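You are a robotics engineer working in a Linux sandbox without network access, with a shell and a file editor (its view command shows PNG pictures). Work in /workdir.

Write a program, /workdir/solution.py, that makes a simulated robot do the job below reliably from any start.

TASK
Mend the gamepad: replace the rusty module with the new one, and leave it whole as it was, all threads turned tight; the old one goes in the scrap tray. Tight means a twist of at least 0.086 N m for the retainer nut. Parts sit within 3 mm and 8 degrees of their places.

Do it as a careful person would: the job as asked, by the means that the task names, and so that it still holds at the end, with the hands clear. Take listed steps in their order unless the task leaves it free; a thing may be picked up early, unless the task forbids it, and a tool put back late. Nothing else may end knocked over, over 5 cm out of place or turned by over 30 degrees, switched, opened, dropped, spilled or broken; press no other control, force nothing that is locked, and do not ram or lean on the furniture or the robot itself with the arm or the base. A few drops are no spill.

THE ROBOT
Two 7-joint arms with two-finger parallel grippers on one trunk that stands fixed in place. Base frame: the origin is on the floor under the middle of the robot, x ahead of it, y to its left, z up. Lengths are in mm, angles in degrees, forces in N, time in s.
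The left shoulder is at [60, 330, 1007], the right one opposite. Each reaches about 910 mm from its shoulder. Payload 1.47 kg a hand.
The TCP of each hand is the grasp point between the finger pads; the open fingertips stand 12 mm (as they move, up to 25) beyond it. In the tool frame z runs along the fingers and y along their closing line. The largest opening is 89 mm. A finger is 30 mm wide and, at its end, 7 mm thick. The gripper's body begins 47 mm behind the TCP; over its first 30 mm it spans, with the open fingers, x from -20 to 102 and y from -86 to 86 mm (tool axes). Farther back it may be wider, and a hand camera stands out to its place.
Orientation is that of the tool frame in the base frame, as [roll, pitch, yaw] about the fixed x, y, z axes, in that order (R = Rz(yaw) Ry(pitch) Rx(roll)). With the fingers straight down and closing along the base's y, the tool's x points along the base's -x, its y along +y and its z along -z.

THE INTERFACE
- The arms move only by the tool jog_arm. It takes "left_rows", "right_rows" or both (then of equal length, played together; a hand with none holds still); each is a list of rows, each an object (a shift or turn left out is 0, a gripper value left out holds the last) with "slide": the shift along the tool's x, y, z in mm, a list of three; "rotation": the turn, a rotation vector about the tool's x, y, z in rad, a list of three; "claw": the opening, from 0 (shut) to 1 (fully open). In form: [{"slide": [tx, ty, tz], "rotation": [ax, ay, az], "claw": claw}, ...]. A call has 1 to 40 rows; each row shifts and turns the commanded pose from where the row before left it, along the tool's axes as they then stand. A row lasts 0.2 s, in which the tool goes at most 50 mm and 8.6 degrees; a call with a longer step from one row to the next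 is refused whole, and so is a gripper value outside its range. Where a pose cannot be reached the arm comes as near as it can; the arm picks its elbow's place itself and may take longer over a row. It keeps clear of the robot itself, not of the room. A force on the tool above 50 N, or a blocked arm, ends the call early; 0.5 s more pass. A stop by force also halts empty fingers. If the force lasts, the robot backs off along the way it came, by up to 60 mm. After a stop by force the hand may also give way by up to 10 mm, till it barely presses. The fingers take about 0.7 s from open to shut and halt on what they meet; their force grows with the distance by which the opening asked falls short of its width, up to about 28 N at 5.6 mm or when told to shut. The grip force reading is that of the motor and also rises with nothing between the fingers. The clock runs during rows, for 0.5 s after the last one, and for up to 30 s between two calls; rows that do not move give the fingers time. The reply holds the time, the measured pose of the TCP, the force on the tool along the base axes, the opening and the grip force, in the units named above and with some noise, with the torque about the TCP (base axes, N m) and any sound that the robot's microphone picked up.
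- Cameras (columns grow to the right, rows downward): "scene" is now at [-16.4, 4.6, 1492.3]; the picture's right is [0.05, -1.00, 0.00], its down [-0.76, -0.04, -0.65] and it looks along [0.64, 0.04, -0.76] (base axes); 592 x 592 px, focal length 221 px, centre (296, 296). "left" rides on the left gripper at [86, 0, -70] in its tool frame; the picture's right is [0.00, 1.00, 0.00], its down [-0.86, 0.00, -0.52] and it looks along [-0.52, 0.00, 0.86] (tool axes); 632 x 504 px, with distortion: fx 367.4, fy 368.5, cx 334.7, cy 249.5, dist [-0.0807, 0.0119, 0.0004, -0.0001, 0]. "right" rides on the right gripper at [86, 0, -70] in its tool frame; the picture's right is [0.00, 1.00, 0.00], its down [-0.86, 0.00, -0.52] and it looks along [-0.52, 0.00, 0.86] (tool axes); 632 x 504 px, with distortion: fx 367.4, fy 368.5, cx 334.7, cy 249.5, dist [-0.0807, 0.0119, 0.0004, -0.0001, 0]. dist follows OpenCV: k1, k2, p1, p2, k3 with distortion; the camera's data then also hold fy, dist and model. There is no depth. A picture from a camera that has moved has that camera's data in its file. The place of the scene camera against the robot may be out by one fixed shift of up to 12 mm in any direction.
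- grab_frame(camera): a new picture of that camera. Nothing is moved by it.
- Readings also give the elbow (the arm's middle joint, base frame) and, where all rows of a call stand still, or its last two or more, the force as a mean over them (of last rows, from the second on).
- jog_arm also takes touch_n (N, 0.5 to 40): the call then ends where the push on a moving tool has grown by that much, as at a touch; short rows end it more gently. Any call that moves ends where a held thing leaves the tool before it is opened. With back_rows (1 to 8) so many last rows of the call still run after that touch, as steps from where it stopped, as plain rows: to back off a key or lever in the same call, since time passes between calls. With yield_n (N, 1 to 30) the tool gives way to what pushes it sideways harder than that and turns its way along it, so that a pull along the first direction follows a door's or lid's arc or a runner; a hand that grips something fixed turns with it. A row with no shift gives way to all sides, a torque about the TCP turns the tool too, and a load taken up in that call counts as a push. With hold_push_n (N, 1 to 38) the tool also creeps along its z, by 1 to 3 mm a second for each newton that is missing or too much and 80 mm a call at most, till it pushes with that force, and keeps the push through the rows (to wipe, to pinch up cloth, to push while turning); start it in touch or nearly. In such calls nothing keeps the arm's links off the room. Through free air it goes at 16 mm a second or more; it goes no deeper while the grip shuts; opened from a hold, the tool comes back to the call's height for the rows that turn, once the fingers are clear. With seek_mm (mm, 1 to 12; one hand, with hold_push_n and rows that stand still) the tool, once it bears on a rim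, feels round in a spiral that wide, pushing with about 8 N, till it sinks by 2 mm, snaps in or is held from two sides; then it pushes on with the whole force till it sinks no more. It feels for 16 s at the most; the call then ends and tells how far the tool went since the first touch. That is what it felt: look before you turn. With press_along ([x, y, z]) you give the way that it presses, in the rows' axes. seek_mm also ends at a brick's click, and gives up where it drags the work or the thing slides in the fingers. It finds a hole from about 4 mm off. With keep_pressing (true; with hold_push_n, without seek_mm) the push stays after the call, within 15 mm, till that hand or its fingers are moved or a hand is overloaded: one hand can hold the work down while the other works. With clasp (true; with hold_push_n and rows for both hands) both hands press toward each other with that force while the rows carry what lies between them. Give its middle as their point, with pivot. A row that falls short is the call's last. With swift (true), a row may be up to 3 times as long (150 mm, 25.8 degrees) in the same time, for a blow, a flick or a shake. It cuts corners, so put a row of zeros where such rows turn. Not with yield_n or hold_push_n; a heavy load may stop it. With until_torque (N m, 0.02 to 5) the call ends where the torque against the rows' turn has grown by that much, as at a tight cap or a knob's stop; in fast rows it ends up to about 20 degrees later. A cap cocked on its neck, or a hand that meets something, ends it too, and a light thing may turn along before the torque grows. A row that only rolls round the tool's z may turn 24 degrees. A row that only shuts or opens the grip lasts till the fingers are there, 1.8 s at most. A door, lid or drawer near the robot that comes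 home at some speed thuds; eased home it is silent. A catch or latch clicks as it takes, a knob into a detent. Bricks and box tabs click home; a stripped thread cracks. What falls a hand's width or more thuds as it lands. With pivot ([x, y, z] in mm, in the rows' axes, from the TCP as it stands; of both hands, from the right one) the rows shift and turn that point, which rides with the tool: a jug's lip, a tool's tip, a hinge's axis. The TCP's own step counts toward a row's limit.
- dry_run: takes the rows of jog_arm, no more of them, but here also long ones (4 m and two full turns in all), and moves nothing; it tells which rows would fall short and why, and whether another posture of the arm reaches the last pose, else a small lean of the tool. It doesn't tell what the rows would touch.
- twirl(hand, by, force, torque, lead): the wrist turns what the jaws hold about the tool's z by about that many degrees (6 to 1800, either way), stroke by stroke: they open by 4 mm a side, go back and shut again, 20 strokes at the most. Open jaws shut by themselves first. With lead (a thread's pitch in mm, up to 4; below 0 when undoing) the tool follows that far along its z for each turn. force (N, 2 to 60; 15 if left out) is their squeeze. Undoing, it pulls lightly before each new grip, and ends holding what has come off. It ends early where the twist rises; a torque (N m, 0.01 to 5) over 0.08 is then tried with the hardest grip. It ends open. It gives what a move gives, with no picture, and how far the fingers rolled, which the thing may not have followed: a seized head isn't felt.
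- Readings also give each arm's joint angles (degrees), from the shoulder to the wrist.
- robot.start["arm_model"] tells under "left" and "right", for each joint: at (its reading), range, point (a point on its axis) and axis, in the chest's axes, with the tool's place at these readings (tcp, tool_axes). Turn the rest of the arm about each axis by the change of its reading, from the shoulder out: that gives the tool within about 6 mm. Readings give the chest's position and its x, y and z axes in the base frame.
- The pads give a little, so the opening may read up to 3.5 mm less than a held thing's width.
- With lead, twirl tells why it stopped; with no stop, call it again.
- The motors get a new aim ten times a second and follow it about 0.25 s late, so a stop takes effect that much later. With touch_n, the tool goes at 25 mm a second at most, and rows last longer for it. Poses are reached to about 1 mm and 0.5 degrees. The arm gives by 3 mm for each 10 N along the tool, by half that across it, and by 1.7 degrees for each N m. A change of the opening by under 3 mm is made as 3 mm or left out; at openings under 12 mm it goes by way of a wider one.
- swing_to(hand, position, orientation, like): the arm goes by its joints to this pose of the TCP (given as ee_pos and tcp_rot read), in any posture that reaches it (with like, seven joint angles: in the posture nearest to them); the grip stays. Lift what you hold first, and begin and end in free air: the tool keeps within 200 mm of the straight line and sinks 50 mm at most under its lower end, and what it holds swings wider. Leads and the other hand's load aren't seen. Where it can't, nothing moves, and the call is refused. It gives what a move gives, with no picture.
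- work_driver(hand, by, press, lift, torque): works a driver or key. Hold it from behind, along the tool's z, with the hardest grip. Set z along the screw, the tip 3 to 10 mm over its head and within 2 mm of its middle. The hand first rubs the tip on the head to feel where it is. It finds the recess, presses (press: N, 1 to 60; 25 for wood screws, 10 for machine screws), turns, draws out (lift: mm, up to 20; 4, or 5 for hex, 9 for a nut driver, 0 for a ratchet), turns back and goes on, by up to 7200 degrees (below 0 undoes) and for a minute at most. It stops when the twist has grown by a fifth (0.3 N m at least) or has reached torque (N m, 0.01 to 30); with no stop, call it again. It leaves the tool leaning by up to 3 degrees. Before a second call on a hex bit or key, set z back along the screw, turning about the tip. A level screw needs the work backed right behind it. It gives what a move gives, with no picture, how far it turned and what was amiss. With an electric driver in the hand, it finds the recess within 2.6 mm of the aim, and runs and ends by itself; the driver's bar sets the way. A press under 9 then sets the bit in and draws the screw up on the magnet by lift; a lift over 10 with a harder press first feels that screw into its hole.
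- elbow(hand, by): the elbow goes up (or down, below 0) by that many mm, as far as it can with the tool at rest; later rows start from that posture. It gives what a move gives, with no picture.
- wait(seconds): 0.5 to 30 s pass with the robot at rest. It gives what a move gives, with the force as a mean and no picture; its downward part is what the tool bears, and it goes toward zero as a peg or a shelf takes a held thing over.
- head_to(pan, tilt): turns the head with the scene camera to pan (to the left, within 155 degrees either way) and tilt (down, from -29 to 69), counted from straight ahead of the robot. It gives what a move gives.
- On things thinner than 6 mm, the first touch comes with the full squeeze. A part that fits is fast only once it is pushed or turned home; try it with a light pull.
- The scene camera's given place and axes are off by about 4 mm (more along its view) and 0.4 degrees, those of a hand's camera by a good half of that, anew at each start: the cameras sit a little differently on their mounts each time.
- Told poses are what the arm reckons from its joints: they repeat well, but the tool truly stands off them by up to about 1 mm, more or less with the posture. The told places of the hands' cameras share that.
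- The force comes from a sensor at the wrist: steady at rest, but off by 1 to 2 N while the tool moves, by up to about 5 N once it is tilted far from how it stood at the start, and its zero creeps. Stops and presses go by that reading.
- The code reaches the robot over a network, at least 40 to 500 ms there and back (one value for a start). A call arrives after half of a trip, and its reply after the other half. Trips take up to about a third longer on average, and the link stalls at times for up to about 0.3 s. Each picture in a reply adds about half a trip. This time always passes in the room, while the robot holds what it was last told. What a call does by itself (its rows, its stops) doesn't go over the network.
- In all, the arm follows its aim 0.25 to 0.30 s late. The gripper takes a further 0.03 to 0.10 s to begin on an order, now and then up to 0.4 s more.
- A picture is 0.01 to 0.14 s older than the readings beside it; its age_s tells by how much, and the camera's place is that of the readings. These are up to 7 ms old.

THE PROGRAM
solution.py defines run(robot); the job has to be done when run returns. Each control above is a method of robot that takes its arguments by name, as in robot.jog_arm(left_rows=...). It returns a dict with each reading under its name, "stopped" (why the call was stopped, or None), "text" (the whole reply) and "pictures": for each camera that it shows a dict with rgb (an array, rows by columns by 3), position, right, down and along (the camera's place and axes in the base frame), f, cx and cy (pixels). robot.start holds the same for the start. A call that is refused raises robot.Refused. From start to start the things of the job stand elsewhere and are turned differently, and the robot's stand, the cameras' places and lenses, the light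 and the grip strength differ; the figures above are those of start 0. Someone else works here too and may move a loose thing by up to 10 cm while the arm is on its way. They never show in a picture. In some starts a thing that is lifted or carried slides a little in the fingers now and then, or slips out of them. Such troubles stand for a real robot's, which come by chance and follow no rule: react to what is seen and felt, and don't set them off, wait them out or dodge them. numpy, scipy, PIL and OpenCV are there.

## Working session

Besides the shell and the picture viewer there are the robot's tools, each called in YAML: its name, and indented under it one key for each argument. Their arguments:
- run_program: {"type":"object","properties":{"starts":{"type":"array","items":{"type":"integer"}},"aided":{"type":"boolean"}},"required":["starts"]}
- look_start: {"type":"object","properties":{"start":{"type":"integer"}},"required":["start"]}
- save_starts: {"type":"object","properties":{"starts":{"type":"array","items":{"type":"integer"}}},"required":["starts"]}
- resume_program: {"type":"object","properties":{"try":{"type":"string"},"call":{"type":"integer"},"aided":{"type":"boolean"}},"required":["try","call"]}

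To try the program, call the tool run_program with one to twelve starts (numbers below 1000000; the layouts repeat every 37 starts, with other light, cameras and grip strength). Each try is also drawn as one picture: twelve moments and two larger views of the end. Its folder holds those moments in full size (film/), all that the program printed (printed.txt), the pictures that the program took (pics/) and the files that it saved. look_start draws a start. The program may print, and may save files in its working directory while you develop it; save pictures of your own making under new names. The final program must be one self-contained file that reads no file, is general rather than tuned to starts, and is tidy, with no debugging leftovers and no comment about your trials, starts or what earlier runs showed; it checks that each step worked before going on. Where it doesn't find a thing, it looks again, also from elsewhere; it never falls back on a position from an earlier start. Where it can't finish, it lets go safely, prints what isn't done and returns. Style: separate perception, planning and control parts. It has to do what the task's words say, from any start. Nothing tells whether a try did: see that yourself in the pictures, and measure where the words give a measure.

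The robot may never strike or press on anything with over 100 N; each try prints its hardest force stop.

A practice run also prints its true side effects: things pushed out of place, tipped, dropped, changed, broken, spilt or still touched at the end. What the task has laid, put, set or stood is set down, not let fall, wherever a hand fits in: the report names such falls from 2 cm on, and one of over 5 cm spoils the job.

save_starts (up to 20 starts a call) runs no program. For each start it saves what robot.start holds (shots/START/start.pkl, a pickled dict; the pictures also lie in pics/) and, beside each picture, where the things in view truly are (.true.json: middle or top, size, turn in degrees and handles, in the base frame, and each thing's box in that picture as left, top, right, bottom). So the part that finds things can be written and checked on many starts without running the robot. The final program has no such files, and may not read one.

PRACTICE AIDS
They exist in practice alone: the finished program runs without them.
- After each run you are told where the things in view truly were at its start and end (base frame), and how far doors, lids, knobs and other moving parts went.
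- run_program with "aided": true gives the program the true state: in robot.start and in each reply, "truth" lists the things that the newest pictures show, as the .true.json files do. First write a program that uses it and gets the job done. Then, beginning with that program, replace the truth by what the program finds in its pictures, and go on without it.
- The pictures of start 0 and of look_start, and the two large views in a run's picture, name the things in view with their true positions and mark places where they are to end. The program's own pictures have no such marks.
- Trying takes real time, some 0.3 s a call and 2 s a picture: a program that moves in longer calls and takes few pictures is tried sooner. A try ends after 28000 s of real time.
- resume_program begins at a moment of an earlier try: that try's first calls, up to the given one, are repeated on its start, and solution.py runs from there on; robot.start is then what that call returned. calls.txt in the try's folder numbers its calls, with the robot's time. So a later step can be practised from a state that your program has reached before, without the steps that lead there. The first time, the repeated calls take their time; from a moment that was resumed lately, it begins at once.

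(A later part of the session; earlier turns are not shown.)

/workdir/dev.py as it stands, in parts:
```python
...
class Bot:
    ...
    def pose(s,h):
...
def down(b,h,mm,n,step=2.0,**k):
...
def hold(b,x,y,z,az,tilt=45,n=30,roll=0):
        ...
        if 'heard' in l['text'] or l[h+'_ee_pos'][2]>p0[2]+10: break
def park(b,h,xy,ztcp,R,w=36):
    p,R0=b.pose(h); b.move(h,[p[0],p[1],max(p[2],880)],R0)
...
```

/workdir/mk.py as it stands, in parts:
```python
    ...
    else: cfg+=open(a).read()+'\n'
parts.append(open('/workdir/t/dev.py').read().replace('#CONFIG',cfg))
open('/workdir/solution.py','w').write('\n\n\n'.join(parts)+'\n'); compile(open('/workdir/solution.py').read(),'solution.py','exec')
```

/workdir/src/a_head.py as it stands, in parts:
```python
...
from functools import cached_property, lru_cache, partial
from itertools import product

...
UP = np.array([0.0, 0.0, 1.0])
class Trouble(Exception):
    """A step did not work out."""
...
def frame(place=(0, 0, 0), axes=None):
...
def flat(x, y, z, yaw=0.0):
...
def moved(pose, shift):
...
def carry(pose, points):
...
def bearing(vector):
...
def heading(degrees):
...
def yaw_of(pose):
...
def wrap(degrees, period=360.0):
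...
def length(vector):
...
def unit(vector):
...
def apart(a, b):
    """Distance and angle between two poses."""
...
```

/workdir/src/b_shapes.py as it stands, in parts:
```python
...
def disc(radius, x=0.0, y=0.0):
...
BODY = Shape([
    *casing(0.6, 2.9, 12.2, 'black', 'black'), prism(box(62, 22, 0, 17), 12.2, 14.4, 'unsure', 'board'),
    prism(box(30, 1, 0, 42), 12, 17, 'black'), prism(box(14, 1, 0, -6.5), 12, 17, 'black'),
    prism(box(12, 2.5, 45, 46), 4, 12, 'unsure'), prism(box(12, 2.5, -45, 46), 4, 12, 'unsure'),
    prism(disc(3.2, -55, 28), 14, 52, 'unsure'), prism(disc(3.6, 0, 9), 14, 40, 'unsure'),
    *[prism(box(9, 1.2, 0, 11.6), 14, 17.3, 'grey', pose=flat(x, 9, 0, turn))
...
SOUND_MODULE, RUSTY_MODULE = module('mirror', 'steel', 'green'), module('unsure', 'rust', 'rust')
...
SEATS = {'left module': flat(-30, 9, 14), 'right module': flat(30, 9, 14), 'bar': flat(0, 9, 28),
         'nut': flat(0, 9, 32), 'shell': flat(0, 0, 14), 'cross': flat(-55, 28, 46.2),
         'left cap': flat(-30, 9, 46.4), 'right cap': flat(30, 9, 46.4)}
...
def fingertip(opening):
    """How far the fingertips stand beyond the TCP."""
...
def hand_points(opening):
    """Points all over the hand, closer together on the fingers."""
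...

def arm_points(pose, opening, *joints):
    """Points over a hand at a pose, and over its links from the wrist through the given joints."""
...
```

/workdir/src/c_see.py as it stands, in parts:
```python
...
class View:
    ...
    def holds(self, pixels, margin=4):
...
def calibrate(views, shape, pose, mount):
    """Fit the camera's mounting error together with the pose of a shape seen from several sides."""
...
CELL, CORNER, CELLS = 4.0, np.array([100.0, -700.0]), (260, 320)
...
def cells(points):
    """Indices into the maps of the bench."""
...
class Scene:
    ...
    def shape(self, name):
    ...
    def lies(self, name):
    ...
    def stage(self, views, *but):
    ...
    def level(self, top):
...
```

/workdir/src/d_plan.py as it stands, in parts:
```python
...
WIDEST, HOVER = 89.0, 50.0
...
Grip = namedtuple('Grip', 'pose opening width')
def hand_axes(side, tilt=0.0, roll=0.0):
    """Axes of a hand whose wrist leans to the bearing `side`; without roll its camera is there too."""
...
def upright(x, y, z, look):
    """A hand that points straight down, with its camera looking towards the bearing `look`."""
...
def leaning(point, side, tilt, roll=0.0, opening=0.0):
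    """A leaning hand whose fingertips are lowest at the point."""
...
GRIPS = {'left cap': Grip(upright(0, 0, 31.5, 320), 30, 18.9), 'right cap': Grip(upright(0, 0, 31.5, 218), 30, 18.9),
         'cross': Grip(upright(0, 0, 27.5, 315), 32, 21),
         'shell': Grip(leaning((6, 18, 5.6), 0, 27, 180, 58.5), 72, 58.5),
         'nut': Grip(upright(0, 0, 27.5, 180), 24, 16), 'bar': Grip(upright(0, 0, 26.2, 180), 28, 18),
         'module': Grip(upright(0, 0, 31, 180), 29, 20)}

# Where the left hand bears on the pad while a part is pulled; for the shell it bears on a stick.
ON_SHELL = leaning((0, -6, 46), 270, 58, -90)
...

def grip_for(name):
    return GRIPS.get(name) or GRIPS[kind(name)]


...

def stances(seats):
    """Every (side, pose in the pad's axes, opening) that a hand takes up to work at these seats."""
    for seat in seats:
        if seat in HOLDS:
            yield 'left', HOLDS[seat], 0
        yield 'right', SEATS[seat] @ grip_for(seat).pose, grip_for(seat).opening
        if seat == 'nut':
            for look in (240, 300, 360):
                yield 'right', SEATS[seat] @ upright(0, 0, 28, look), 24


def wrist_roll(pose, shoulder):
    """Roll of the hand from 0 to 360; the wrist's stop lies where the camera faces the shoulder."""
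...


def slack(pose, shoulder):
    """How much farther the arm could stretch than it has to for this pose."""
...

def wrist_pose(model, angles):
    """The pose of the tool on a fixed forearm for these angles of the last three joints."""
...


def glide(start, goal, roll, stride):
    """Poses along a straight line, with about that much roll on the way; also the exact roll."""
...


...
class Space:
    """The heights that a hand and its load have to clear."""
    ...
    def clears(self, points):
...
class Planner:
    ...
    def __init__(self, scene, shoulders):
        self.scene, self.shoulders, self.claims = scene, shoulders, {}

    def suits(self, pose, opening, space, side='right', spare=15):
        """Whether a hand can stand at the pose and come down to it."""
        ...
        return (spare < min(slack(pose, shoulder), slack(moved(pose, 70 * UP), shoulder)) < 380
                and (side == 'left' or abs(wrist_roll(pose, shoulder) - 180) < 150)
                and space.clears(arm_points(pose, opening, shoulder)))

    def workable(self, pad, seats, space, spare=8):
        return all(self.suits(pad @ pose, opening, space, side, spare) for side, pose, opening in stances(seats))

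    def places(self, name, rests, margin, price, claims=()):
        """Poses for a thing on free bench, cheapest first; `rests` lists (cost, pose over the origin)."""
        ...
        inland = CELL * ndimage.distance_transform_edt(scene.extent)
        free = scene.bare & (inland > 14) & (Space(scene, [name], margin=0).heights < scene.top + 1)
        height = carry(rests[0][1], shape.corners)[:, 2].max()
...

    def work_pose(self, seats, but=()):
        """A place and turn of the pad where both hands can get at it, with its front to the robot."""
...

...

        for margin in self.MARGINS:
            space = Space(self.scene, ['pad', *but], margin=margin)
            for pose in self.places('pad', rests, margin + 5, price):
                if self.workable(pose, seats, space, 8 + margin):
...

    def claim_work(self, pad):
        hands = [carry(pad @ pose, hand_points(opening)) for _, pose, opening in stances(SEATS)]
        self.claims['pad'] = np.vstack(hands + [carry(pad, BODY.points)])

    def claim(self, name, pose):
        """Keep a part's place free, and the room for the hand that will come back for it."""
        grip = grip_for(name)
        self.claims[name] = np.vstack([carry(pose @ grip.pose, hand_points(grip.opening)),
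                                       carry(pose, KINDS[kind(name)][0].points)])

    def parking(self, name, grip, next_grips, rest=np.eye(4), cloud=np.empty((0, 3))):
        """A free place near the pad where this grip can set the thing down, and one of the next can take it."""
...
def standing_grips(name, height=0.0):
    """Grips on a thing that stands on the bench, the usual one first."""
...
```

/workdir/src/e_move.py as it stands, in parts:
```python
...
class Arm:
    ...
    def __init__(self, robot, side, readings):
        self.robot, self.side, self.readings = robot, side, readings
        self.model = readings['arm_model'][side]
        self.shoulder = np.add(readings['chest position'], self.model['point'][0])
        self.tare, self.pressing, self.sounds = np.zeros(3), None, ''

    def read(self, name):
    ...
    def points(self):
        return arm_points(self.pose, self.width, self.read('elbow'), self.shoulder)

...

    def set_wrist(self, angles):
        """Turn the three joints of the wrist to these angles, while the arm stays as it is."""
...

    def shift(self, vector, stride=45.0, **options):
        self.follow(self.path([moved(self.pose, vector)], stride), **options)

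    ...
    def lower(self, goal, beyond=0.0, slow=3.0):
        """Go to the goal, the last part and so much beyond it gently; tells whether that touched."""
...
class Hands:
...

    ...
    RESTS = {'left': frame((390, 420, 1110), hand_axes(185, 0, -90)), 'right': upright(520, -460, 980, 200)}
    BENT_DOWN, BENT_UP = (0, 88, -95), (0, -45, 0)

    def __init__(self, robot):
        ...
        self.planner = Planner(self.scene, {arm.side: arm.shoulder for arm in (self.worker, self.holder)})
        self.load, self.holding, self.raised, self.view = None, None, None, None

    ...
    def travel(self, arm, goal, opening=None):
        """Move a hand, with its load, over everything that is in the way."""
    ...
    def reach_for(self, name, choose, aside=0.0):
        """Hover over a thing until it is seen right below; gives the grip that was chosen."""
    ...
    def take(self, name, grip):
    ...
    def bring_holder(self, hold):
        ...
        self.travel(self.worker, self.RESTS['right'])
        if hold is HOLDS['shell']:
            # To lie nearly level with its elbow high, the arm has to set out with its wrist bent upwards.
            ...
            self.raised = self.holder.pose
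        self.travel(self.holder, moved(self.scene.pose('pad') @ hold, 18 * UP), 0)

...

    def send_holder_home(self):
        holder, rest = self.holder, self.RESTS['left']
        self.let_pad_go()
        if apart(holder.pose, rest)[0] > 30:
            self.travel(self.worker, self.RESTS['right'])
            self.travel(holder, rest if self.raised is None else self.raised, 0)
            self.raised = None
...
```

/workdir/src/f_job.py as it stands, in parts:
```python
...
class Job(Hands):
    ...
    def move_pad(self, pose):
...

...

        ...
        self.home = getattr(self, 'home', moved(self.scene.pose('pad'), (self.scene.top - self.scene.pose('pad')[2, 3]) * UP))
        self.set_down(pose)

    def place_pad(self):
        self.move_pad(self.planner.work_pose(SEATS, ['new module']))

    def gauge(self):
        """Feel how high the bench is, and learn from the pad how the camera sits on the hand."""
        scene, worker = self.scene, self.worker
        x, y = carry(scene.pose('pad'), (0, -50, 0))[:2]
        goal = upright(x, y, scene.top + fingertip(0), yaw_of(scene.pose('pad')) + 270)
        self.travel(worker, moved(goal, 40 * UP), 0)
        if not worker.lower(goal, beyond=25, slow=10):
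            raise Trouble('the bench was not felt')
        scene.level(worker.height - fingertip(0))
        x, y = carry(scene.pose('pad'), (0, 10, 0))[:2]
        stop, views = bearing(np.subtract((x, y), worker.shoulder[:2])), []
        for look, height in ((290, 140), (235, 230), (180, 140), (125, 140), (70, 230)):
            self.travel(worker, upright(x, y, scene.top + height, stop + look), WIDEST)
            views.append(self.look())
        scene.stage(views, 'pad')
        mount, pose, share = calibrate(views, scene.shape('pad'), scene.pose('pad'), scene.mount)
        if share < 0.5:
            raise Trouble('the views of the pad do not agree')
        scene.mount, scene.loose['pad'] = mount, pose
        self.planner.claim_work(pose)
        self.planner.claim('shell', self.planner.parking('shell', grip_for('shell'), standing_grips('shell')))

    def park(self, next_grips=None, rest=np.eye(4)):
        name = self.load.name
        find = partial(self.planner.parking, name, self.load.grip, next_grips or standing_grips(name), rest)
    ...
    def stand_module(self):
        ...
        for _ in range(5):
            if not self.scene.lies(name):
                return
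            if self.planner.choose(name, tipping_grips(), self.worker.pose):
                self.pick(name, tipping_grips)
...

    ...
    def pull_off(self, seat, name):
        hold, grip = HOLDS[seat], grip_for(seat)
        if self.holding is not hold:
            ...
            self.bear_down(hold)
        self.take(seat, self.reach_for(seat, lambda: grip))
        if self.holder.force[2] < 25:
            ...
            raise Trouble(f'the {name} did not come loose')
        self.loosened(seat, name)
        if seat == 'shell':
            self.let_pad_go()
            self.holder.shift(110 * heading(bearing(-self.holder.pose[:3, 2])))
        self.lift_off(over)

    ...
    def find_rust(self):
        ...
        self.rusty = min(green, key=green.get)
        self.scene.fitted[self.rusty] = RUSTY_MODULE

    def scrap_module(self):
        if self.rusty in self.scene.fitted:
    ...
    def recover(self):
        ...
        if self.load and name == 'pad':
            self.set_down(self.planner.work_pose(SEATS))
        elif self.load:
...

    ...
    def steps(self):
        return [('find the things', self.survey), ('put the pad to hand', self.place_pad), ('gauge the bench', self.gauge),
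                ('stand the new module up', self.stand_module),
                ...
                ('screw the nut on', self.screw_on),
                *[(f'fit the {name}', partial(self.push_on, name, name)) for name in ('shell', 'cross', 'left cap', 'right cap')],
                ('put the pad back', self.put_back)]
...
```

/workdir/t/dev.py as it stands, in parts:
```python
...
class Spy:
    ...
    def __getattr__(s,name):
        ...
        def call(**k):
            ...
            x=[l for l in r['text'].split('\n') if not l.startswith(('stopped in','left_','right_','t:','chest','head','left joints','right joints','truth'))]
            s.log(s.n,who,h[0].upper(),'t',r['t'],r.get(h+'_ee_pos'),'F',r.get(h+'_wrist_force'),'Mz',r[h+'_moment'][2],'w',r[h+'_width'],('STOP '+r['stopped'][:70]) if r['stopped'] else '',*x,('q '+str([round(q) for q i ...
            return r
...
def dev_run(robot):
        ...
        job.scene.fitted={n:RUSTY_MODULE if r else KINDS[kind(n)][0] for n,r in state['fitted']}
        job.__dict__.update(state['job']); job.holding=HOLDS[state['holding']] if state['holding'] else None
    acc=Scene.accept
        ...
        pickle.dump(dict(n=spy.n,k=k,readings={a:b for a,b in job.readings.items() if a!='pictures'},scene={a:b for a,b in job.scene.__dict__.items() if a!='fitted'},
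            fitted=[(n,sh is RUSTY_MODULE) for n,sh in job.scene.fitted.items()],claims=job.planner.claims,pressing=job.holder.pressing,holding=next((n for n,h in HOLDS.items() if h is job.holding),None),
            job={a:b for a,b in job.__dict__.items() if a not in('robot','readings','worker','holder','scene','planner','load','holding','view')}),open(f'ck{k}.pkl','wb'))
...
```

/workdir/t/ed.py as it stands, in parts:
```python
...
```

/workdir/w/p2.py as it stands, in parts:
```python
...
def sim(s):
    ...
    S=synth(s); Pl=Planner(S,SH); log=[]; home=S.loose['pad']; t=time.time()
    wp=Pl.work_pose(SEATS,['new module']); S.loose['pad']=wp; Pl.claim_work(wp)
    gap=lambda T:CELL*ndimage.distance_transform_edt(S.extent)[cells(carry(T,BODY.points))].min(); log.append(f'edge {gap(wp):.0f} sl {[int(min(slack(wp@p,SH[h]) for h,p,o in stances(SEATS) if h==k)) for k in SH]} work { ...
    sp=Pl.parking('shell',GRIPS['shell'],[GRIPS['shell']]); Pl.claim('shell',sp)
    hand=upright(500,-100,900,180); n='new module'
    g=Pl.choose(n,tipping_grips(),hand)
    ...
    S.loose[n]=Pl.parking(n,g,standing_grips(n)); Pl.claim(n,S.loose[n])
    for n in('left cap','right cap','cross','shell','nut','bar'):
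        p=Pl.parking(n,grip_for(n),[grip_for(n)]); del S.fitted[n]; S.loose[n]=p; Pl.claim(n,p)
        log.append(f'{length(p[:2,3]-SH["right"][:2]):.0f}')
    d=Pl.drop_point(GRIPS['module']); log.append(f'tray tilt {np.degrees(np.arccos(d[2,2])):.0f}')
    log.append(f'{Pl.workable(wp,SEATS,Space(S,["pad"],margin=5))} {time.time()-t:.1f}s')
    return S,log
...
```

View /workdir/v/a.png

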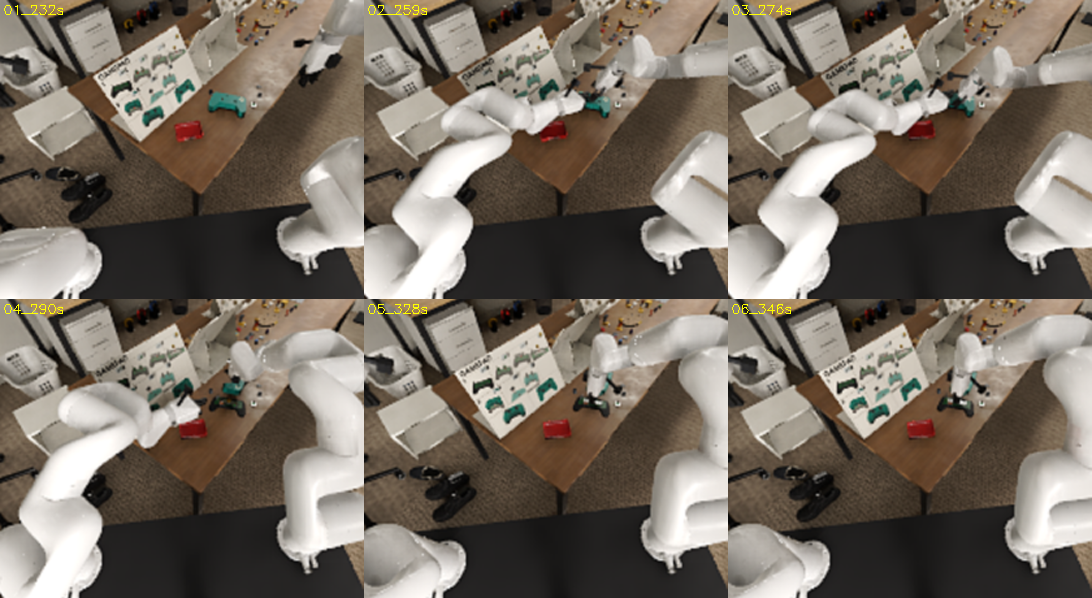

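```bash
cd /workdir && PYTHONPATH=t python3 - <<'EOF'
from ed import *
between(B,'def arm_points(',None,'''def arm_joints(pose, shoulder, elbow=None):
    """Where the hand's root, the wrist and the elbow are; an elbow that is not given is taken to point up."""
    root, axis = carry(pose, -247 * UP), pose[:3, 2]
    wrist, bend = root, elbow
    for _ in range(3):
        if elbow is None:
            way, span = unit(shoulder - wrist), np.clip(length(shoulder - wrist), 100, 648)
            along = (span ** 2 + 351 ** 2 - 298 ** 2) / (2 * span)
            bend = wrist + along * way + np.sqrt(351 ** 2 - along ** 2) * unit(UP - way[2] * way)
        wrist = root + 76 * unit(bend - root - axis * (axis @ (bend - root)) + 1e-6)
    return root, wrist, bend


BALL = np.vstack([np.c_[disc(1) * np.sqrt(1 - z * z), np.full(16, z)] for z in (-0.95, -0.6, 0, 0.6, 0.95)])


def arm_points(pose, opening, shoulder, elbow=None):
    """Points over a hand at a pose, and over the links of its arm."""
    joints = [*arm_joints(pose, shoulder, elbow), shoulder]
    links = [(np.linspace(start, end, count)[:, None] + radius * BALL).reshape(-1, 3)
             for start, end, count, radius in zip(joints, joints[1:], (3, 12, 6), (55, 80, 70))]
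    return np.vstack([carry(pose, hand_points(round(opening))), *links])
''')
sub(E,"self.read('elbow'), self.shoulder)","self.shoulder, self.read('elbow'))")
between(D,'# Where the left hand bears','def grip_for','''# Ways for the left hand to bear on the pad while a part is pulled; for the shell it bears on a stick.
ON_SHELL = [leaning((0, -6, 46), side, 58, -90) for side in (270, 280, 260)]
HOLDS = {'left cap': ON_SHELL, 'right cap': ON_SHELL, 'cross': ON_SHELL,
         'shell': [frame((-30, 9, 54), hand_axes(side, 75, 180)) @ frame((15.5, 0, -17)) for side in (232, 222, 212, 202)],
         'left module': [leaning((-65, -24, 12.2), side, 45, -90) for side in (260, 275, 245)],
         'right module': [leaning((65, -24, 12.2), side, 45, -90) for side in (280, 295)]}


''')
between(D,'def stances(seats)','def wrist_roll','''def stances(seats):
    """Every (pose in the pad's axes, opening) that the right hand takes up to work at these seats."""
    for seat in seats:
        yield SEATS[seat] @ grip_for(seat).pose, grip_for(seat).opening
        if seat == 'nut':
            for look in (240, 300, 360):
                yield SEATS[seat] @ upright(0, 0, 28, look), 24


''')
between(D,'def wrist_pose(','def glide(','''def wrist_is_free(pose, shoulder, side):
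    """Whether the wrist keeps off its stops; a flat hand in line with its arm would force the elbow down."""
    if side == 'right':
        return abs(wrist_roll(pose, shoulder) - 180) < 150
    aside = wrap(bearing(-pose[:3, 2]) - bearing(shoulder - carry(pose, -247 * UP)))
    return pose[2, 2] < -0.6 or not -12 < aside < 18


''')
sub(D,'''                and (side == 'left' or abs(wrist_roll(pose, shoulder) - 180) < 150)
                and space''','''                and wrist_is_free(pose, shoulder, side) and space''')
between(D,'    def workable(','    def places(','''    def hold(self, seat, pad, space, spare=8):
        """The first way of holding the pad that suits, or None."""
        return next((hold for hold in HOLDS[seat] if self.suits(pad @ hold, 0, space, 'left', spare)), None)

    def workable(self, pad, seats, space, spare=8):
        return (all(self.suits(pad @ pose, opening, space, 'right', spare) for pose, opening in stances(seats))
                and all(self.hold(seat, pad, space, spare) is not None for seat in seats if seat in HOLDS))

''')
between(D,'    def claim_work(','    def claim(','''    def claim_work(self, pad):
        """Choose how the pad will be held, and keep the room for both hands free."""
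        spaces = [Space(self.scene, ['pad', 'new module'], margin=margin) for margin in (*self.MARGINS, 0)]
        for seat, ways in HOLDS.items():
            suiting = (self.hold(seat, pad, space) for space in spaces)
            self.holds[seat] = next((hold for hold in suiting if hold is not None), ways[0])
        hands = [*stances(SEATS), *[(hold, 0) for hold in self.holds.values()]]
        self.claims['pad'] = np.vstack([carry(pad, BODY.points)]
                                       + [carry(pad @ pose, hand_points(opening)) for pose, opening in hands])

''')
sub(D,"self.scene, self.shoulders, self.claims = scene, shoulders, {}","self.scene, self.shoulders, self.claims, self.holds = scene, shoulders, {}, {}")
between(E,'    def set_wrist(','    def shift(self','')
sub(E,'''        self.model = readings['arm_model'][side]
        self.shoulder = np.add(readings['chest position'], self.model['point'][0])
''','''        self.shoulder = np.add(readings['chest position'], readings['arm_model'][side]['point'][0])
''')
sub(E,"    BENT_DOWN, BENT_UP = (0, 88, -95), (0, -45, 0)\n","")
sub(E,"self.load, self.holding, self.raised, self.view = None, None, None, None","self.load, self.holding, self.view = None, None, None")
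between(E,"        if hold is HOLDS['shell']:","        self.travel(self.holder, moved(","")
between(E,'    def send_holder_home',None,'''    def send_holder_home(self):
        self.let_pad_go()
        if apart(self.holder.pose, self.RESTS['left'])[0] > 30:
            self.travel(self.worker, self.RESTS['right'])
            self.travel(self.holder, self.RESTS['left'], 0)
''')
sub(F,"hold, grip = HOLDS[seat], grip_for(seat)","hold, grip = self.planner.holds[seat], grip_for(seat)")
sub(F,"            self.holder.shift(110 * heading(bearing(-self.holder.pose[:3, 2])))\n","""            axis, homewards = bearing(-self.holder.pose[:3, 2]), bearing(self.holder.shoulder - self.holder.pose[:3, 3])
            self.holder.shift(110 * heading(axis + np.clip(wrap(homewards - axis), -25, 15)))
""")
s=open('/workdir/t/dev.py').read()
s=s.replace("holding=next((n for n,h in HOLDS.items() if h is job.holding),None)","holds={n:[k for k,w in enumerate(HOLDS[n]) if w is h][0] for n,h in job.planner.holds.items()},holding=next((n for n,h in job.planner.holds.items() if h is job.holding),None)")
s=s.replace("job.__dict__.update(state['job']); job.holding=HOLDS[state['holding']] if state['holding'] else None","job.__dict__.update(state['job']); job.planner.holds={n:HOLDS[n][k] for n,k in state.get('holds',dict.fromkeys(HOLDS,0)).items()}; job.holding=job.planner.holds[state['holding']] if state['holding'] else None")
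s=s.replace("or 'wrist' in who or 'home' in who","or (h=='left' and who.endswith('press'))")
open('/workdir/t/dev.py','w').write(s)
s=open('/workdir/w/p2.py').read()
s=s.replace("sl {[int(min(slack(wp@p,SH[h]) for h,p,o in stances(SEATS) if h==k)) for k in SH]}","holds {[[k for k,w in enumerate(HOLDS[n]) if w is h][0] for n,h in Pl.holds.items()][2:]}")
open('/workdir/w/p2.py','w').write(s)
EOF
cd w && head -5 m3.py && time python3 p2.py
```

```text
from m2 import *
def scene_of(r):
    vs,wood=views_of(r); S=Scene()
    S.extent,S.bare,S.heights=map_bench(vs,740)
    for name in('pad','tray','new module'):
0 edge 79 holds [0, 0, 0, 0] work [628. -64.] -94 d16 fetch w20 t35 tip55 547 575 587 706 636 505 tray tilt 0 True 1.3s
1 edge 43 holds [0, 0, 0, 0] work [616.  -4.] -56 d61 fetch w20 t20 tip35 585 658 576 752 689 TROUBLE there is no room to set the bar down
2 edge 59 holds [0, 0, 0, 0] work [ 616. -220.] -112 d31 fetch w20 t0 tip55 529 476 495 688 564 439 tray tilt 0 True 1.0s
3 edge 45 holds [0, 3, 1, 0] work [496.  80.] -79 d77 tip55 548 563 564 704 620 632 tray tilt 8 True 1.1s
4 TROUBLE there is no room to work on the pad
5 edge 59 holds [0, 0, 0, 0] work [ 580. -112.] -103 d65 tip35 525 482 585 666 607 637 tray tilt 0 True 1.2s
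6 edge 48 holds [0, 0, 0, 0] work [640. -16.] -60 d125 fetch w20 t35 tip55 601 573 588 756 642 TROUBLE there is no room to set the bar down
7 edge 26 holds [0, 0, 1, 0] work [ 664. -172.] -104 d12 tip55 559 524 533 746 591 686 tray tilt 0 True 1.7s
8 edge 59 holds [0, 0, 0, 0] work [ 592. -124.] -104 d59 fetch w20 t0 tip55 530 482 484 675 584 647 tray tilt 0 True 1.5s
9 edge 59 holds [0, 0, 0, 0] work [ 592. -124.] -102 d17 fetch w20 t20 tip55 530 488 497 666 577 488 tray tilt 0 True 1.4s
10 edge 59 holds [0, 0, 0, 0] work [ 580. -112.] -100 d50 fetch w20 t0 tip55 525 482 487 666 581 631 tray tilt 0 True 1.4s
11 edge 59 holds [0, 0, 0, 0] work [592. -52.] -96 d13 fetch w40 t45 tip55 537 518 548 695 610 523 tray tilt 0 True 1.2s
12 edge 76 holds [0, 0, 0, 0] work [628. -64.] -97 d29 tip55 569 542 575 706 530 631 tray tilt 0 True 0.9s
13 edge 51 holds [0, 0, 0, 0] work [ 652. -124.] -106 d82 fetch w20 t35 tip35 569 530 622 740 645 694 tray tilt 0 True 1.1s
14 edge 59 holds [0, 0, 0, 0] work [ 592. -124.] -104 d70 tip55 530 482 504 666 584 472 tray tilt 0 True 1.2s
15 edge 79 holds [0, 1, 0, 0] work [496.  -4.] -86 d45 tip55 506 576 463 675 612 534 tray tilt 0 True 1.1s
16 edge 72 holds [0, 0, 2, 0] work [ 496. -148.] -73 d50 fetch w20 t20 tip35 573 464 441 634 562 362 tray tilt 0 True 6.1s
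17 edge 54 holds [0, 1, 0, 0] work [520.   8.] -90 d105 tip55 539 496 492 655 584 557 tray tilt 8 True 1.2s
18 edge 76 holds [0, 0, 0, 0] work [628. -64.] -98 d21 fetch w20 t35 tip35 569 542 575 709 530 548 tray tilt 0 True 1.1s
19 edge 51 holds [0, 0, 0, 0] work [580.   8.] -88 d12 fetch w40 t20 tip35 561 586 548 715 524 632 tray tilt 8 True 1.2s
20 edge 62 holds [0, 0, 1, 0] work [628. -40.] -70 d111 fetch w20 t35 tip55 569 645 525 730 569 542 tray tilt 0 True 1.4s
21 edge 54 holds [0, 0, 0, 0] work [568.  68.] -59 d113 tip55 591 617 653 741 574 692 tray tilt 24 True 1.0s
22 edge 59 holds [0, 0, 0, 0] work [ 652. -112.] -97 d49 fetch w20 t35 tip35 553 550 612 731 590 653 tray tilt 0 True 1.0s
23 edge 54 holds [0, 0, 0, 0] work [ 604. -220.] -119 d65 fetch w20 t20 tip35 517 471 450 688 618 477 tray tilt 0 True 1.7s
24 edge 59 holds [0, 0, 0, 0] work [592.  44.] -56 d97 fetch w40 t35 tip35 585 622 587 729 573 685 tray tilt 16 True 1.1s
25 edge 45 holds [0, 0, 0, 0] work [ 628. -256.] -121 d70 tip55 532 491 480 688 593 471 tray tilt 0 True 0.9s
26 edge 28 holds [0, 0, 0, 0] work [652. -52.] -69 d76 fetch w40 t0 tip55 574 602 565 801 585 684 tray tilt 0 True 1.8s
27 edge 36 holds [0, 0, 0, 0] work [448. -40.] -78 d240 tip55 595 548 580 703 424 650 tray tilt 0 True 0.8s
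28 edge 68 holds [0, 0, 0, 0] work [616. -64.] -102 d79 fetch w20 t20 tip35 542 575 587 700 539 628 tray tilt 0 True 1.1s
29 edge 79 holds [0, 1, 0, 0] work [628. -64.] -90 d66 fetch w20 t0 tip35 541 575 550 700 575 619 tray tilt 0 True 1.0s
30 edge 59 holds [0, 0, 0, 0] work [ 628. -160.] -105 d34 fetch w20 t20 tip55 548 502 520 705 606 494 tray tilt 0 True 1.3s
31 edge 57 holds [0, 0, 1, 0] work [ 640. -172.] -105 d9 fetch w20 t35 tip35 540 509 498 703 595 659 tray tilt 0 True 1.4s
32 edge 51 holds [0, 0, 0, 0] work [592.  -4.] -89 d45 fetch w20 t35 tip55 564 532 593 729 527 687 tray tilt 0 True 1.2s
33 edge 43 holds [0, 0, 1, 0] work [ 652. -136.] -101 d23 fetch w40 t35 tip35 544 649 584 724 597 530 tray tilt 0 True 1.2s
34 edge 60 holds [0, 0, 2, 0] work [ 472. -172.] -74 d81 tip35 386 517 586 669 533 552 tray tilt 0 True 7.6s
35 edge 59 holds [0, 2, 0, 0] work [640. -52.] -73 d126 fetch w20 t35 tip35 573 602 613 732 559 557 tray tilt 8 True 1.5s
36 edge 54 holds [0, 0, 1, 0] work [ 616. -232.] -110 d34 fetch w40 t20 tip55 525 473 514 677 475 490 tray tilt 0 True 1.2s
real	0m59.993s
user	0m56.836s
sys	0m3.295s
```

```bash
cd /workdir/w && python3 p2.py 1 4 6 26 16 34 21 7 >/dev/null; ls ../shots | tr '\n' ' '; ls ../runs | grep -e 'start4$' -e 'start1$' -e 'start6$'
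```

```text
0 1 10 11 12 13 14 15 16 17 18 19 2 20 21 22 23 24 25 26 27 28 29 3 30 31 32 33 34 35 36 4 5 6 7 8 9 002_start1
020_start1
020_start4
020_start6
022_start4
```

View /workdir/v/a.png

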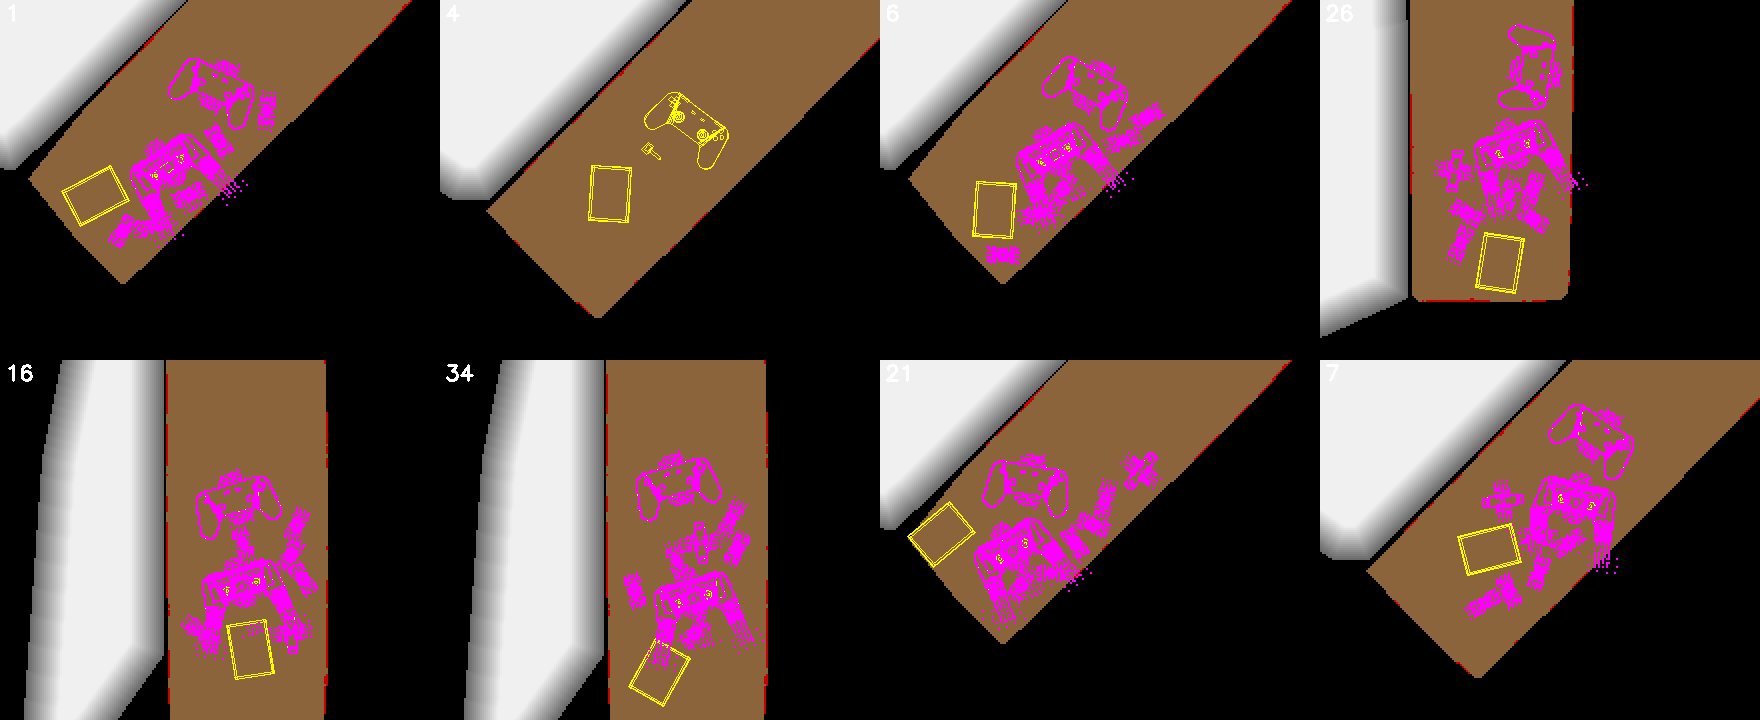

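```bash
cd /workdir && PYTHONPATH=t python3 - <<'EOF'
from ed import *
between(D,'def stances(seats)','def wrist_roll','''def stances():
    """Every (pose in the pad's axes, opening) that the right hand takes up to work on the pad."""
    return ([(SEATS[seat] @ grip_for(seat).pose, grip_for(seat).opening) for seat in SEATS]
            + [(SEATS['nut'] @ upright(0, 0, 28, look), 24) for look in (240, 300, 360)])


''')
sub(D,"self.scene, self.shoulders, self.claims, self.holds = scene, shoulders, {}, {}","self.scene, self.shoulders, self.claims = scene, shoulders, {}\n        self.to_pull = set(HOLDS)")
between(D,'    def hold(self','    def places(','''    def spaces(self, *but):
        """The room round the things, with ever smaller margins."""
        return (Space(self.scene, but, margin=margin) for margin in self.MARGINS)

    def hold(self, seat, pad, spaces, spare=8):
        """The first way of holding the pad at this pose that suits, or None."""
        return next((hold for space in spaces for hold in HOLDS[seat]
                     if self.suits(pad @ hold, 0, space, 'left', spare)), None)

    def workable(self, pad, space, spare=8):
        return (all(self.suits(pad @ pose, opening, space, 'right', spare) for pose, opening in stances())
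                and all(self.hold(seat, pad, [space], spare) is not None for seat in self.to_pull))

''')
sub(D,"def places(self, name, rests, margin, price, claims=()):","def places(self, name, rests, margin, price, claims=(), but=()):")
sub(D,"Space(scene, [name], margin=0)","Space(scene, [name, *but], margin=0)")
between(D,'    def work_pose(','    def claim(','''    def work_pose(self, *but):
        """A place and turn of the pad where both hands can get at it, with its front to the robot."""
        now = self.scene.pose('pad')
        facing = wrap(bearing(-now[:2, 3]) - 270)
        rests = [(3 * abs(turn), flat(0, 0, 0, facing + turn)) for turn in range(-20, 51, 10)]

        def price(spot):
            return 0.3 * length(spot - now[:2, 3]) + abs(length(spot - self.shoulders['right'][:2]) - 560)

        for margin, space in zip(self.MARGINS, self.spaces('pad', *but)):
            for pose in self.places('pad', rests, margin + 5, price, but=but):
                if self.workable(pose, space, 8 + margin):
                    return pose
        raise Trouble('there is no room to work on the pad')

    def claim_work(self, pad):
        """Keep the room free that the pad at this pose, and the hands on it, will still need."""
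        spaces = list(self.spaces('pad', 'new module'))
        holds = [self.hold(seat, pad, spaces) for seat in self.to_pull]
        hands = stances() + [(hold, 0) for hold in holds if hold is not None]
        self.claims['pad'] = np.vstack([carry(pad, BODY.points)]
                                       + [carry(pad @ pose, hand_points(opening)) for pose, opening in hands])

    def viewpoints(self, point):
        """Poses from which the hand's camera sees a point from all round, leaning as little as may be."""
        side, space = bearing(self.shoulders['right'] - point), Space(self.scene, margin=18)
        for roll, distance in ((70, 120), (125, 210), (180, 120), (235, 120), (290, 210)):
            poses = (frame(point, hand_axes(side, tilt, roll)) @ frame(-distance * UP) for tilt in range(0, 50, 8))
            yield from islice((pose for pose in poses if self.suits(pose, WIDEST, space)), 1)

    def bare_spot(self):
        """A pose for the shut hand with its fingertips on free bench."""
        touch = Grip(upright(0, 0, fingertip(0), 180), 0, 0)
        return self.parking('nut', touch, [touch]) @ touch.pose

''')
sub(D,'''        for margin in self.MARGINS:
            space = Space(self.scene, [name], margin=margin)
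            for grip in sorted''','''        for space in self.spaces(name):
            for grip in sorted''')
sub('src/a_head.py','import product','import islice, product')
between(F,'    def place_pad(','    def park(','''    def place_pad(self):
        """Put the pad where both hands can work on it, first clearing the new module away if need be."""
        pose, scene = self.planner.work_pose('new module'), self.scene
        self.planner.claim_work(pose)
        self.planner.claim('shell', self.planner.parking('shell', grip_for('shell'), standing_grips('shell')))
        if not Space(scene, ['pad'], margin=14).clears(carry(pose, BODY.points)):
            self.stand_module()
        self.move_pad(pose)

    def gauge(self):
        """Feel how high the bench is, and learn from the pad how the camera sits on the hand."""
        scene, worker, goal = self.scene, self.worker, self.planner.bare_spot()
        self.travel(worker, moved(goal, 40 * UP), 0)
        if not worker.lower(goal, beyond=25, slow=10):
            raise Trouble('the bench was not felt')
        scene.level(worker.height - fingertip(0))
        views = []
        for pose in self.planner.viewpoints(carry(scene.pose('pad'), (0, 10, 20))):
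            self.travel(worker, pose, WIDEST)
            views.append(self.look())
        scene.stage(views, 'pad')
        mount, pose, share = calibrate(views, scene.shape('pad'), scene.pose('pad'), scene.mount)
        if share < 0.5 or len(views) < 3:
            raise Trouble('the views of the pad do not agree')
        scene.mount, scene.loose['pad'] = mount, pose

''')
sub(F,"('put the pad to hand', self.place_pad), ('gauge the bench', self.gauge),","('gauge the bench', self.gauge), ('put the pad to hand', self.place_pad),")
sub(F,"self.planner.work_pose(SEATS)","self.planner.work_pose()")
between(F,"        hold, grip = self.planner.holds[seat]","        self.take(seat,","""        planner, grip = self.planner, grip_for(seat)
        if not any(self.holding is hold for hold in HOLDS[seat]):
            hold = planner.hold(seat, self.scene.pose('pad'), planner.spaces('pad'))
            if hold is None:
                raise Trouble('the left hand cannot get at the pad')
            self.bring_holder(hold)
            self.reach_for(seat, lambda: grip)
            self.bear_down(hold)
""")
sub(F,"""        self.loosened(seat, name)
        if seat == 'shell':""","""        self.loosened(seat, name)
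        planner.to_pull.discard(seat)
        planner.claim_work(self.scene.pose('pad'))
        if seat == 'shell':""")
sub(F,"""        self.scene.fitted[self.rusty] = RUSTY_MODULE
""","""        self.scene.fitted[self.rusty] = RUSTY_MODULE
        self.planner.to_pull = {self.rusty}
""")
s=open('/workdir/t/dev.py').read()
s=s.replace("holds={n:[k for k,w in enumerate(HOLDS[n]) if w is h][0] for n,h in job.planner.holds.items()},holding=next((n for n,h in job.planner.holds.items() if h is job.holding),None)","to_pull=job.planner.to_pull,holding=next(((n,k) for n in HOLDS for k,h in enumerate(HOLDS[n]) if h is job.holding),None)")
s=s.replace("job.planner.holds={n:HOLDS[n][k] for n,k in state.get('holds',dict.fromkeys(HOLDS,0)).items()}; job.holding=job.planner.holds[state['holding']] if state['holding'] else None","job.planner.to_pull=state.get('to_pull',set()); job.holding=HOLDS[state['holding'][0]][state['holding'][1]] if state['holding'] else None")
open('/workdir/t/dev.py','w').write(s)
between('w/p2.py',"    wp=Pl.work_pose","    hand=upright","""    b=Pl.bare_spot(); v=[round(np.degrees(np.arccos(-p[2,2]))) for p in Pl.viewpoints(carry(home,(0,10,20)))]; log.append(f'v{v}'.replace(' ',''))
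    wp=Pl.work_pose('new module'); Pl.claim_work(wp)
    gap=lambda T:CELL*ndimage.distance_transform_edt(S.extent)[cells(carry(T,BODY.points))].min(); log.append(f'edge {gap(wp):.0f} work {wp[:2,3].round()} {yaw_of(wp):.0f} d{apart(wp,home)[0]:.0f}')
    sp=Pl.parking('shell',GRIPS['shell'],[GRIPS['shell']]); Pl.claim('shell',sp)
    if Space(S,['pad'],margin=14).clears(carry(wp,BODY.points)): S.loose['pad']=wp
    else: log.append('FIRST')
""")
sub('w/p2.py',"    for n in('left cap','right cap','cross','shell','nut','bar'):\n","    S.loose['pad']=wp\n    for n in('left cap','right cap','cross','shell','nut','bar'):\n        Pl.to_pull.discard(n); Pl.claim_work(wp)\n")
sub('w/p2.py','Pl.workable(wp,SEATS,','Pl.workable(wp,')
EOF
cd w && time python3 p2.py
```

```text
0 v[0,8,0,0,8] edge 79 work [628. -64.] -94 d16 fetch w20 t35 tip55 547 575 587 706 636 505 tray tilt 0 True 1.6s
1 v[0,0,0,0,0] edge 43 work [616.  -4.] -56 d61 fetch w20 t20 tip35 585 658 576 752 689 TROUBLE there is no room to set the bar down
2 v[0,0,0,0,0] edge 59 work [ 616. -220.] -112 d31 fetch w20 t0 tip55 529 476 495 688 564 439 tray tilt 0 True 1.3s
3 v[0,0,0,0,0] edge 45 work [496.  80.] -79 d77 tip55 548 620 584 704 633 585 tray tilt 8 True 1.4s
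4 v[0,8,0,0,8] edge 37 work [ 652. -148.] -93 d48 FIRST tip35 551 533 692 742 574 582 tray tilt 0 True 1.4s
5 v[0,0,0,0,0] edge 59 work [ 580. -112.] -103 d65 tip35 525 482 616 675 581 631 tray tilt 0 True 1.5s
6 v[8,8,8,8,8] edge 48 work [640. -16.] -60 d125 FIRST fetch w20 t35 tip35 601 672 573 794 595 TROUBLE there is no room to set the bar down
7 v[0,8,0,0,8] edge 26 work [ 664. -172.] -104 d12 tip55 559 524 533 746 591 686 tray tilt 0 True 2.1s
8 v[0,0,0,0,0] edge 59 work [ 592. -124.] -104 d59 fetch w20 t0 tip55 530 482 624 685 584 592 tray tilt 0 True 1.8s
9 v[0,0,0,0,0] edge 59 work [ 592. -124.] -102 d17 fetch w20 t20 tip55 530 488 497 666 577 488 tray tilt 0 True 1.7s
10 v[0,0,0,0,0] edge 59 work [ 580. -112.] -100 d50 fetch w20 t0 tip55 525 482 487 666 581 631 tray tilt 0 True 1.7s
11 v[0,0,0,0,0] edge 59 work [592. -52.] -96 d13 fetch w40 t45 tip55 537 518 548 695 610 523 tray tilt 0 True 1.4s
12 v[0,8,0,0,8] edge 76 work [628. -64.] -97 d29 tip55 569 542 575 706 530 631 tray tilt 0 True 1.0s
13 v[0,8,0,0,8] edge 51 work [ 652. -124.] -106 d82 fetch w20 t35 tip35 569 530 622 740 645 694 tray tilt 0 True 1.3s
14 v[0,0,0,0,0] edge 59 work [ 592. -124.] -104 d70 tip55 530 482 504 666 584 472 tray tilt 0 True 1.4s
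15 v[0,0,0,0,0] edge 79 work [496.  -4.] -86 d45 tip55 506 576 463 675 612 534 tray tilt 0 True 1.3s
16 v[0,0,0,0,0] edge 72 work [ 496. -148.] -73 d50 FIRST fetch w20 t20 tip35 570 552 478 634 557 396 tray tilt 0 True 6.2s
17 v[0,8,0,0,8] edge 54 work [520.   8.] -90 d105 tip55 539 496 551 671 584 557 tray tilt 8 True 1.2s
18 v[0,0,0,0,0] edge 76 work [628. -64.] -98 d21 fetch w20 t35 tip35 569 542 575 709 530 548 tray tilt 0 True 1.3s
19 v[0,8,0,0,8] edge 51 work [580.   8.] -88 d12 fetch w40 t20 tip35 561 597 548 707 524 632 tray tilt 8 True 1.5s
20 v[8,8,8,8,8] edge 62 work [628. -40.] -70 d111 fetch w20 t35 tip55 569 645 525 738 569 542 tray tilt 0 True 1.6s
21 v[8,16,8,8,16] edge 54 work [568.  68.] -59 d113 tip55 591 644 691 753 574 651 tray tilt 24 True 1.1s
22 v[8,8,8,8,8] edge 59 work [ 652. -112.] -97 d49 fetch w20 t35 tip35 553 550 612 731 590 653 tray tilt 0 True 1.3s
23 v[0,0,0,0,0] edge 37 work [ 628. -268.] -119 d59 FIRST fetch w20 t0 tip55 529 596 482 713 640 693 tray tilt 0 True 1.4s
24 v[16,16,16,16,16] edge 59 work [592.  44.] -56 d97 fetch w40 t35 tip35 585 638 587 725 573 694 tray tilt 16 True 1.3s
25 v[0,0,0,0,0] edge 54 work [ 604. -220.] -111 d33 FIRST fetch w40 t0 tip35 517 464 484 688 569 632 tray tilt 0 True 1.2s
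26 v[8,16,8,8,16] edge 73 work [532.  -4.] -69 d162 FIRST tip55 643 674 515 729 548 435 tray tilt 0 True 2.4s
27 v[0,8,0,0,8] edge 36 work [448. -40.] -78 d240 tip55 595 548 580 703 424 650 tray tilt 0 True 1.0s
28 v[0,0,0,0,0] edge 68 work [616. -64.] -102 d79 fetch w20 t20 tip35 542 575 587 700 539 628 tray tilt 0 True 1.4s
29 v[0,8,0,0,8] edge 79 work [628. -64.] -90 d66 fetch w20 t0 tip35 541 575 550 700 575 619 tray tilt 0 True 1.4s
30 v[0,0,0,0,0] edge 59 work [ 628. -160.] -105 d34 fetch w20 t20 tip55 548 502 520 705 606 494 tray tilt 0 True 1.7s
31 v[0,0,0,0,0] edge 57 work [ 640. -172.] -105 d9 fetch w20 t35 tip35 540 509 498 705 595 659 tray tilt 0 True 1.8s
32 v[8,8,8,8,8] edge 51 work [592.  -4.] -89 d45 fetch w20 t35 tip55 564 532 604 703 527 561 tray tilt 0 True 1.4s
33 v[0,0,0,0,0] edge 43 work [ 652. -136.] -101 d23 fetch w40 t35 tip35 544 649 584 724 597 530 tray tilt 0 True 1.4s
34 v[0,0,0,0,0] edge 60 work [ 472. -172.] -74 d81 FIRST tip35 544 547 551 634 517 377 tray tilt 0 True 8.2s
35 v[8,8,8,8,8] edge 59 work [640. -52.] -73 d126 fetch w20 t35 tip35 573 602 636 741 559 557 tray tilt 8 True 1.8s
36 v[0,0,0,0,0] edge 54 work [ 616. -232.] -110 d34 fetch w40 t20 tip55 525 473 514 688 475 490 tray tilt 0 True 1.5s
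real	1m9.184s
user	1m5.570s
sys	0m3.773s
```

```bash
cd /workdir && PYTHONPATH=t python3 - <<'EOF'
from ed import *
sub(F,"""        self.set_down(pose)
        self.planner.claim(name, pose)
""","""        self.set_down(pose)
        self.planner.claims.pop(name, None)
""")
sub(F,"""            if not self.scene.lies(name):
                return
""","""            if not self.scene.lies(name):
                return self.planner.claim(name, self.scene.pose(name))
""")
sub(F,"for name in ('shell', 'cross', 'left cap', 'right cap')]","for name in ('shell', 'cross', 'right cap', 'left cap')]")
sub('w/p2.py',"S.loose[n]=p; Pl.claim(n,p)","S.loose[n]=p; Pl.claims.pop(n,None)")
EOF
cd w && python3 p2.py 1 6 4 21 24 26 7 35 20 13; cd .. && python3 mk.py
```

```text
1 v[0,0,0,0,0] edge 43 work [616.  -4.] -56 d61 fetch w20 t20 tip35 585 658 576 752 689 TROUBLE there is no room to set the bar down
6 v[8,8,8,8,8] edge 48 work [640. -16.] -60 d125 FIRST fetch w20 t35 tip35 601 672 573 779 606 578 tray tilt 0 True 2.9s
4 v[0,8,0,0,8] edge 37 work [ 652. -148.] -93 d48 FIRST tip35 551 533 515 736 574 582 tray tilt 0 True 1.5s
21 v[8,16,8,8,16] edge 54 work [568.  68.] -59 d113 tip55 591 644 686 731 588 692 tray tilt 24 True 1.3s
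24 v[16,16,16,16,16] edge 59 work [592.  44.] -56 d97 fetch w40 t35 tip35 585 638 587 729 573 685 tray tilt 16 True 1.5s
26 v[8,16,8,8,16] edge 73 work [532.  -4.] -69 d162 FIRST tip55 643 674 515 724 548 445 tray tilt 0 True 2.5s
7 v[0,8,0,0,8] edge 26 work [ 664. -172.] -104 d12 tip55 559 524 533 746 586 686 tray tilt 0 True 2.1s
35 v[8,8,8,8,8] edge 59 work [640. -52.] -73 d126 fetch w20 t35 tip35 573 602 537 733 564 638 tray tilt 8 True 1.6s
20 v[8,8,8,8,8] edge 62 work [628. -40.] -70 d111 fetch w20 t35 tip55 569 645 525 738 574 542 tray tilt 0 True 1.6s
13 v[0,8,0,0,8] edge 51 work [ 652. -124.] -106 d82 fetch w20 t35 tip35 569 530 622 727 533 531 tray tilt 0 True 1.4s
```

```bash
cd /workdir/w && python3 p2.py 1 >/dev/null && python3 -c "
import cv2
i=cv2.imread('/workdir/v/a.png')[:360,:440]; cv2.imwrite('/workdir/v/a.png',cv2.resize(i,None,fx=2,fy=2,interpolation=0))"
```

```text
(no output)
```

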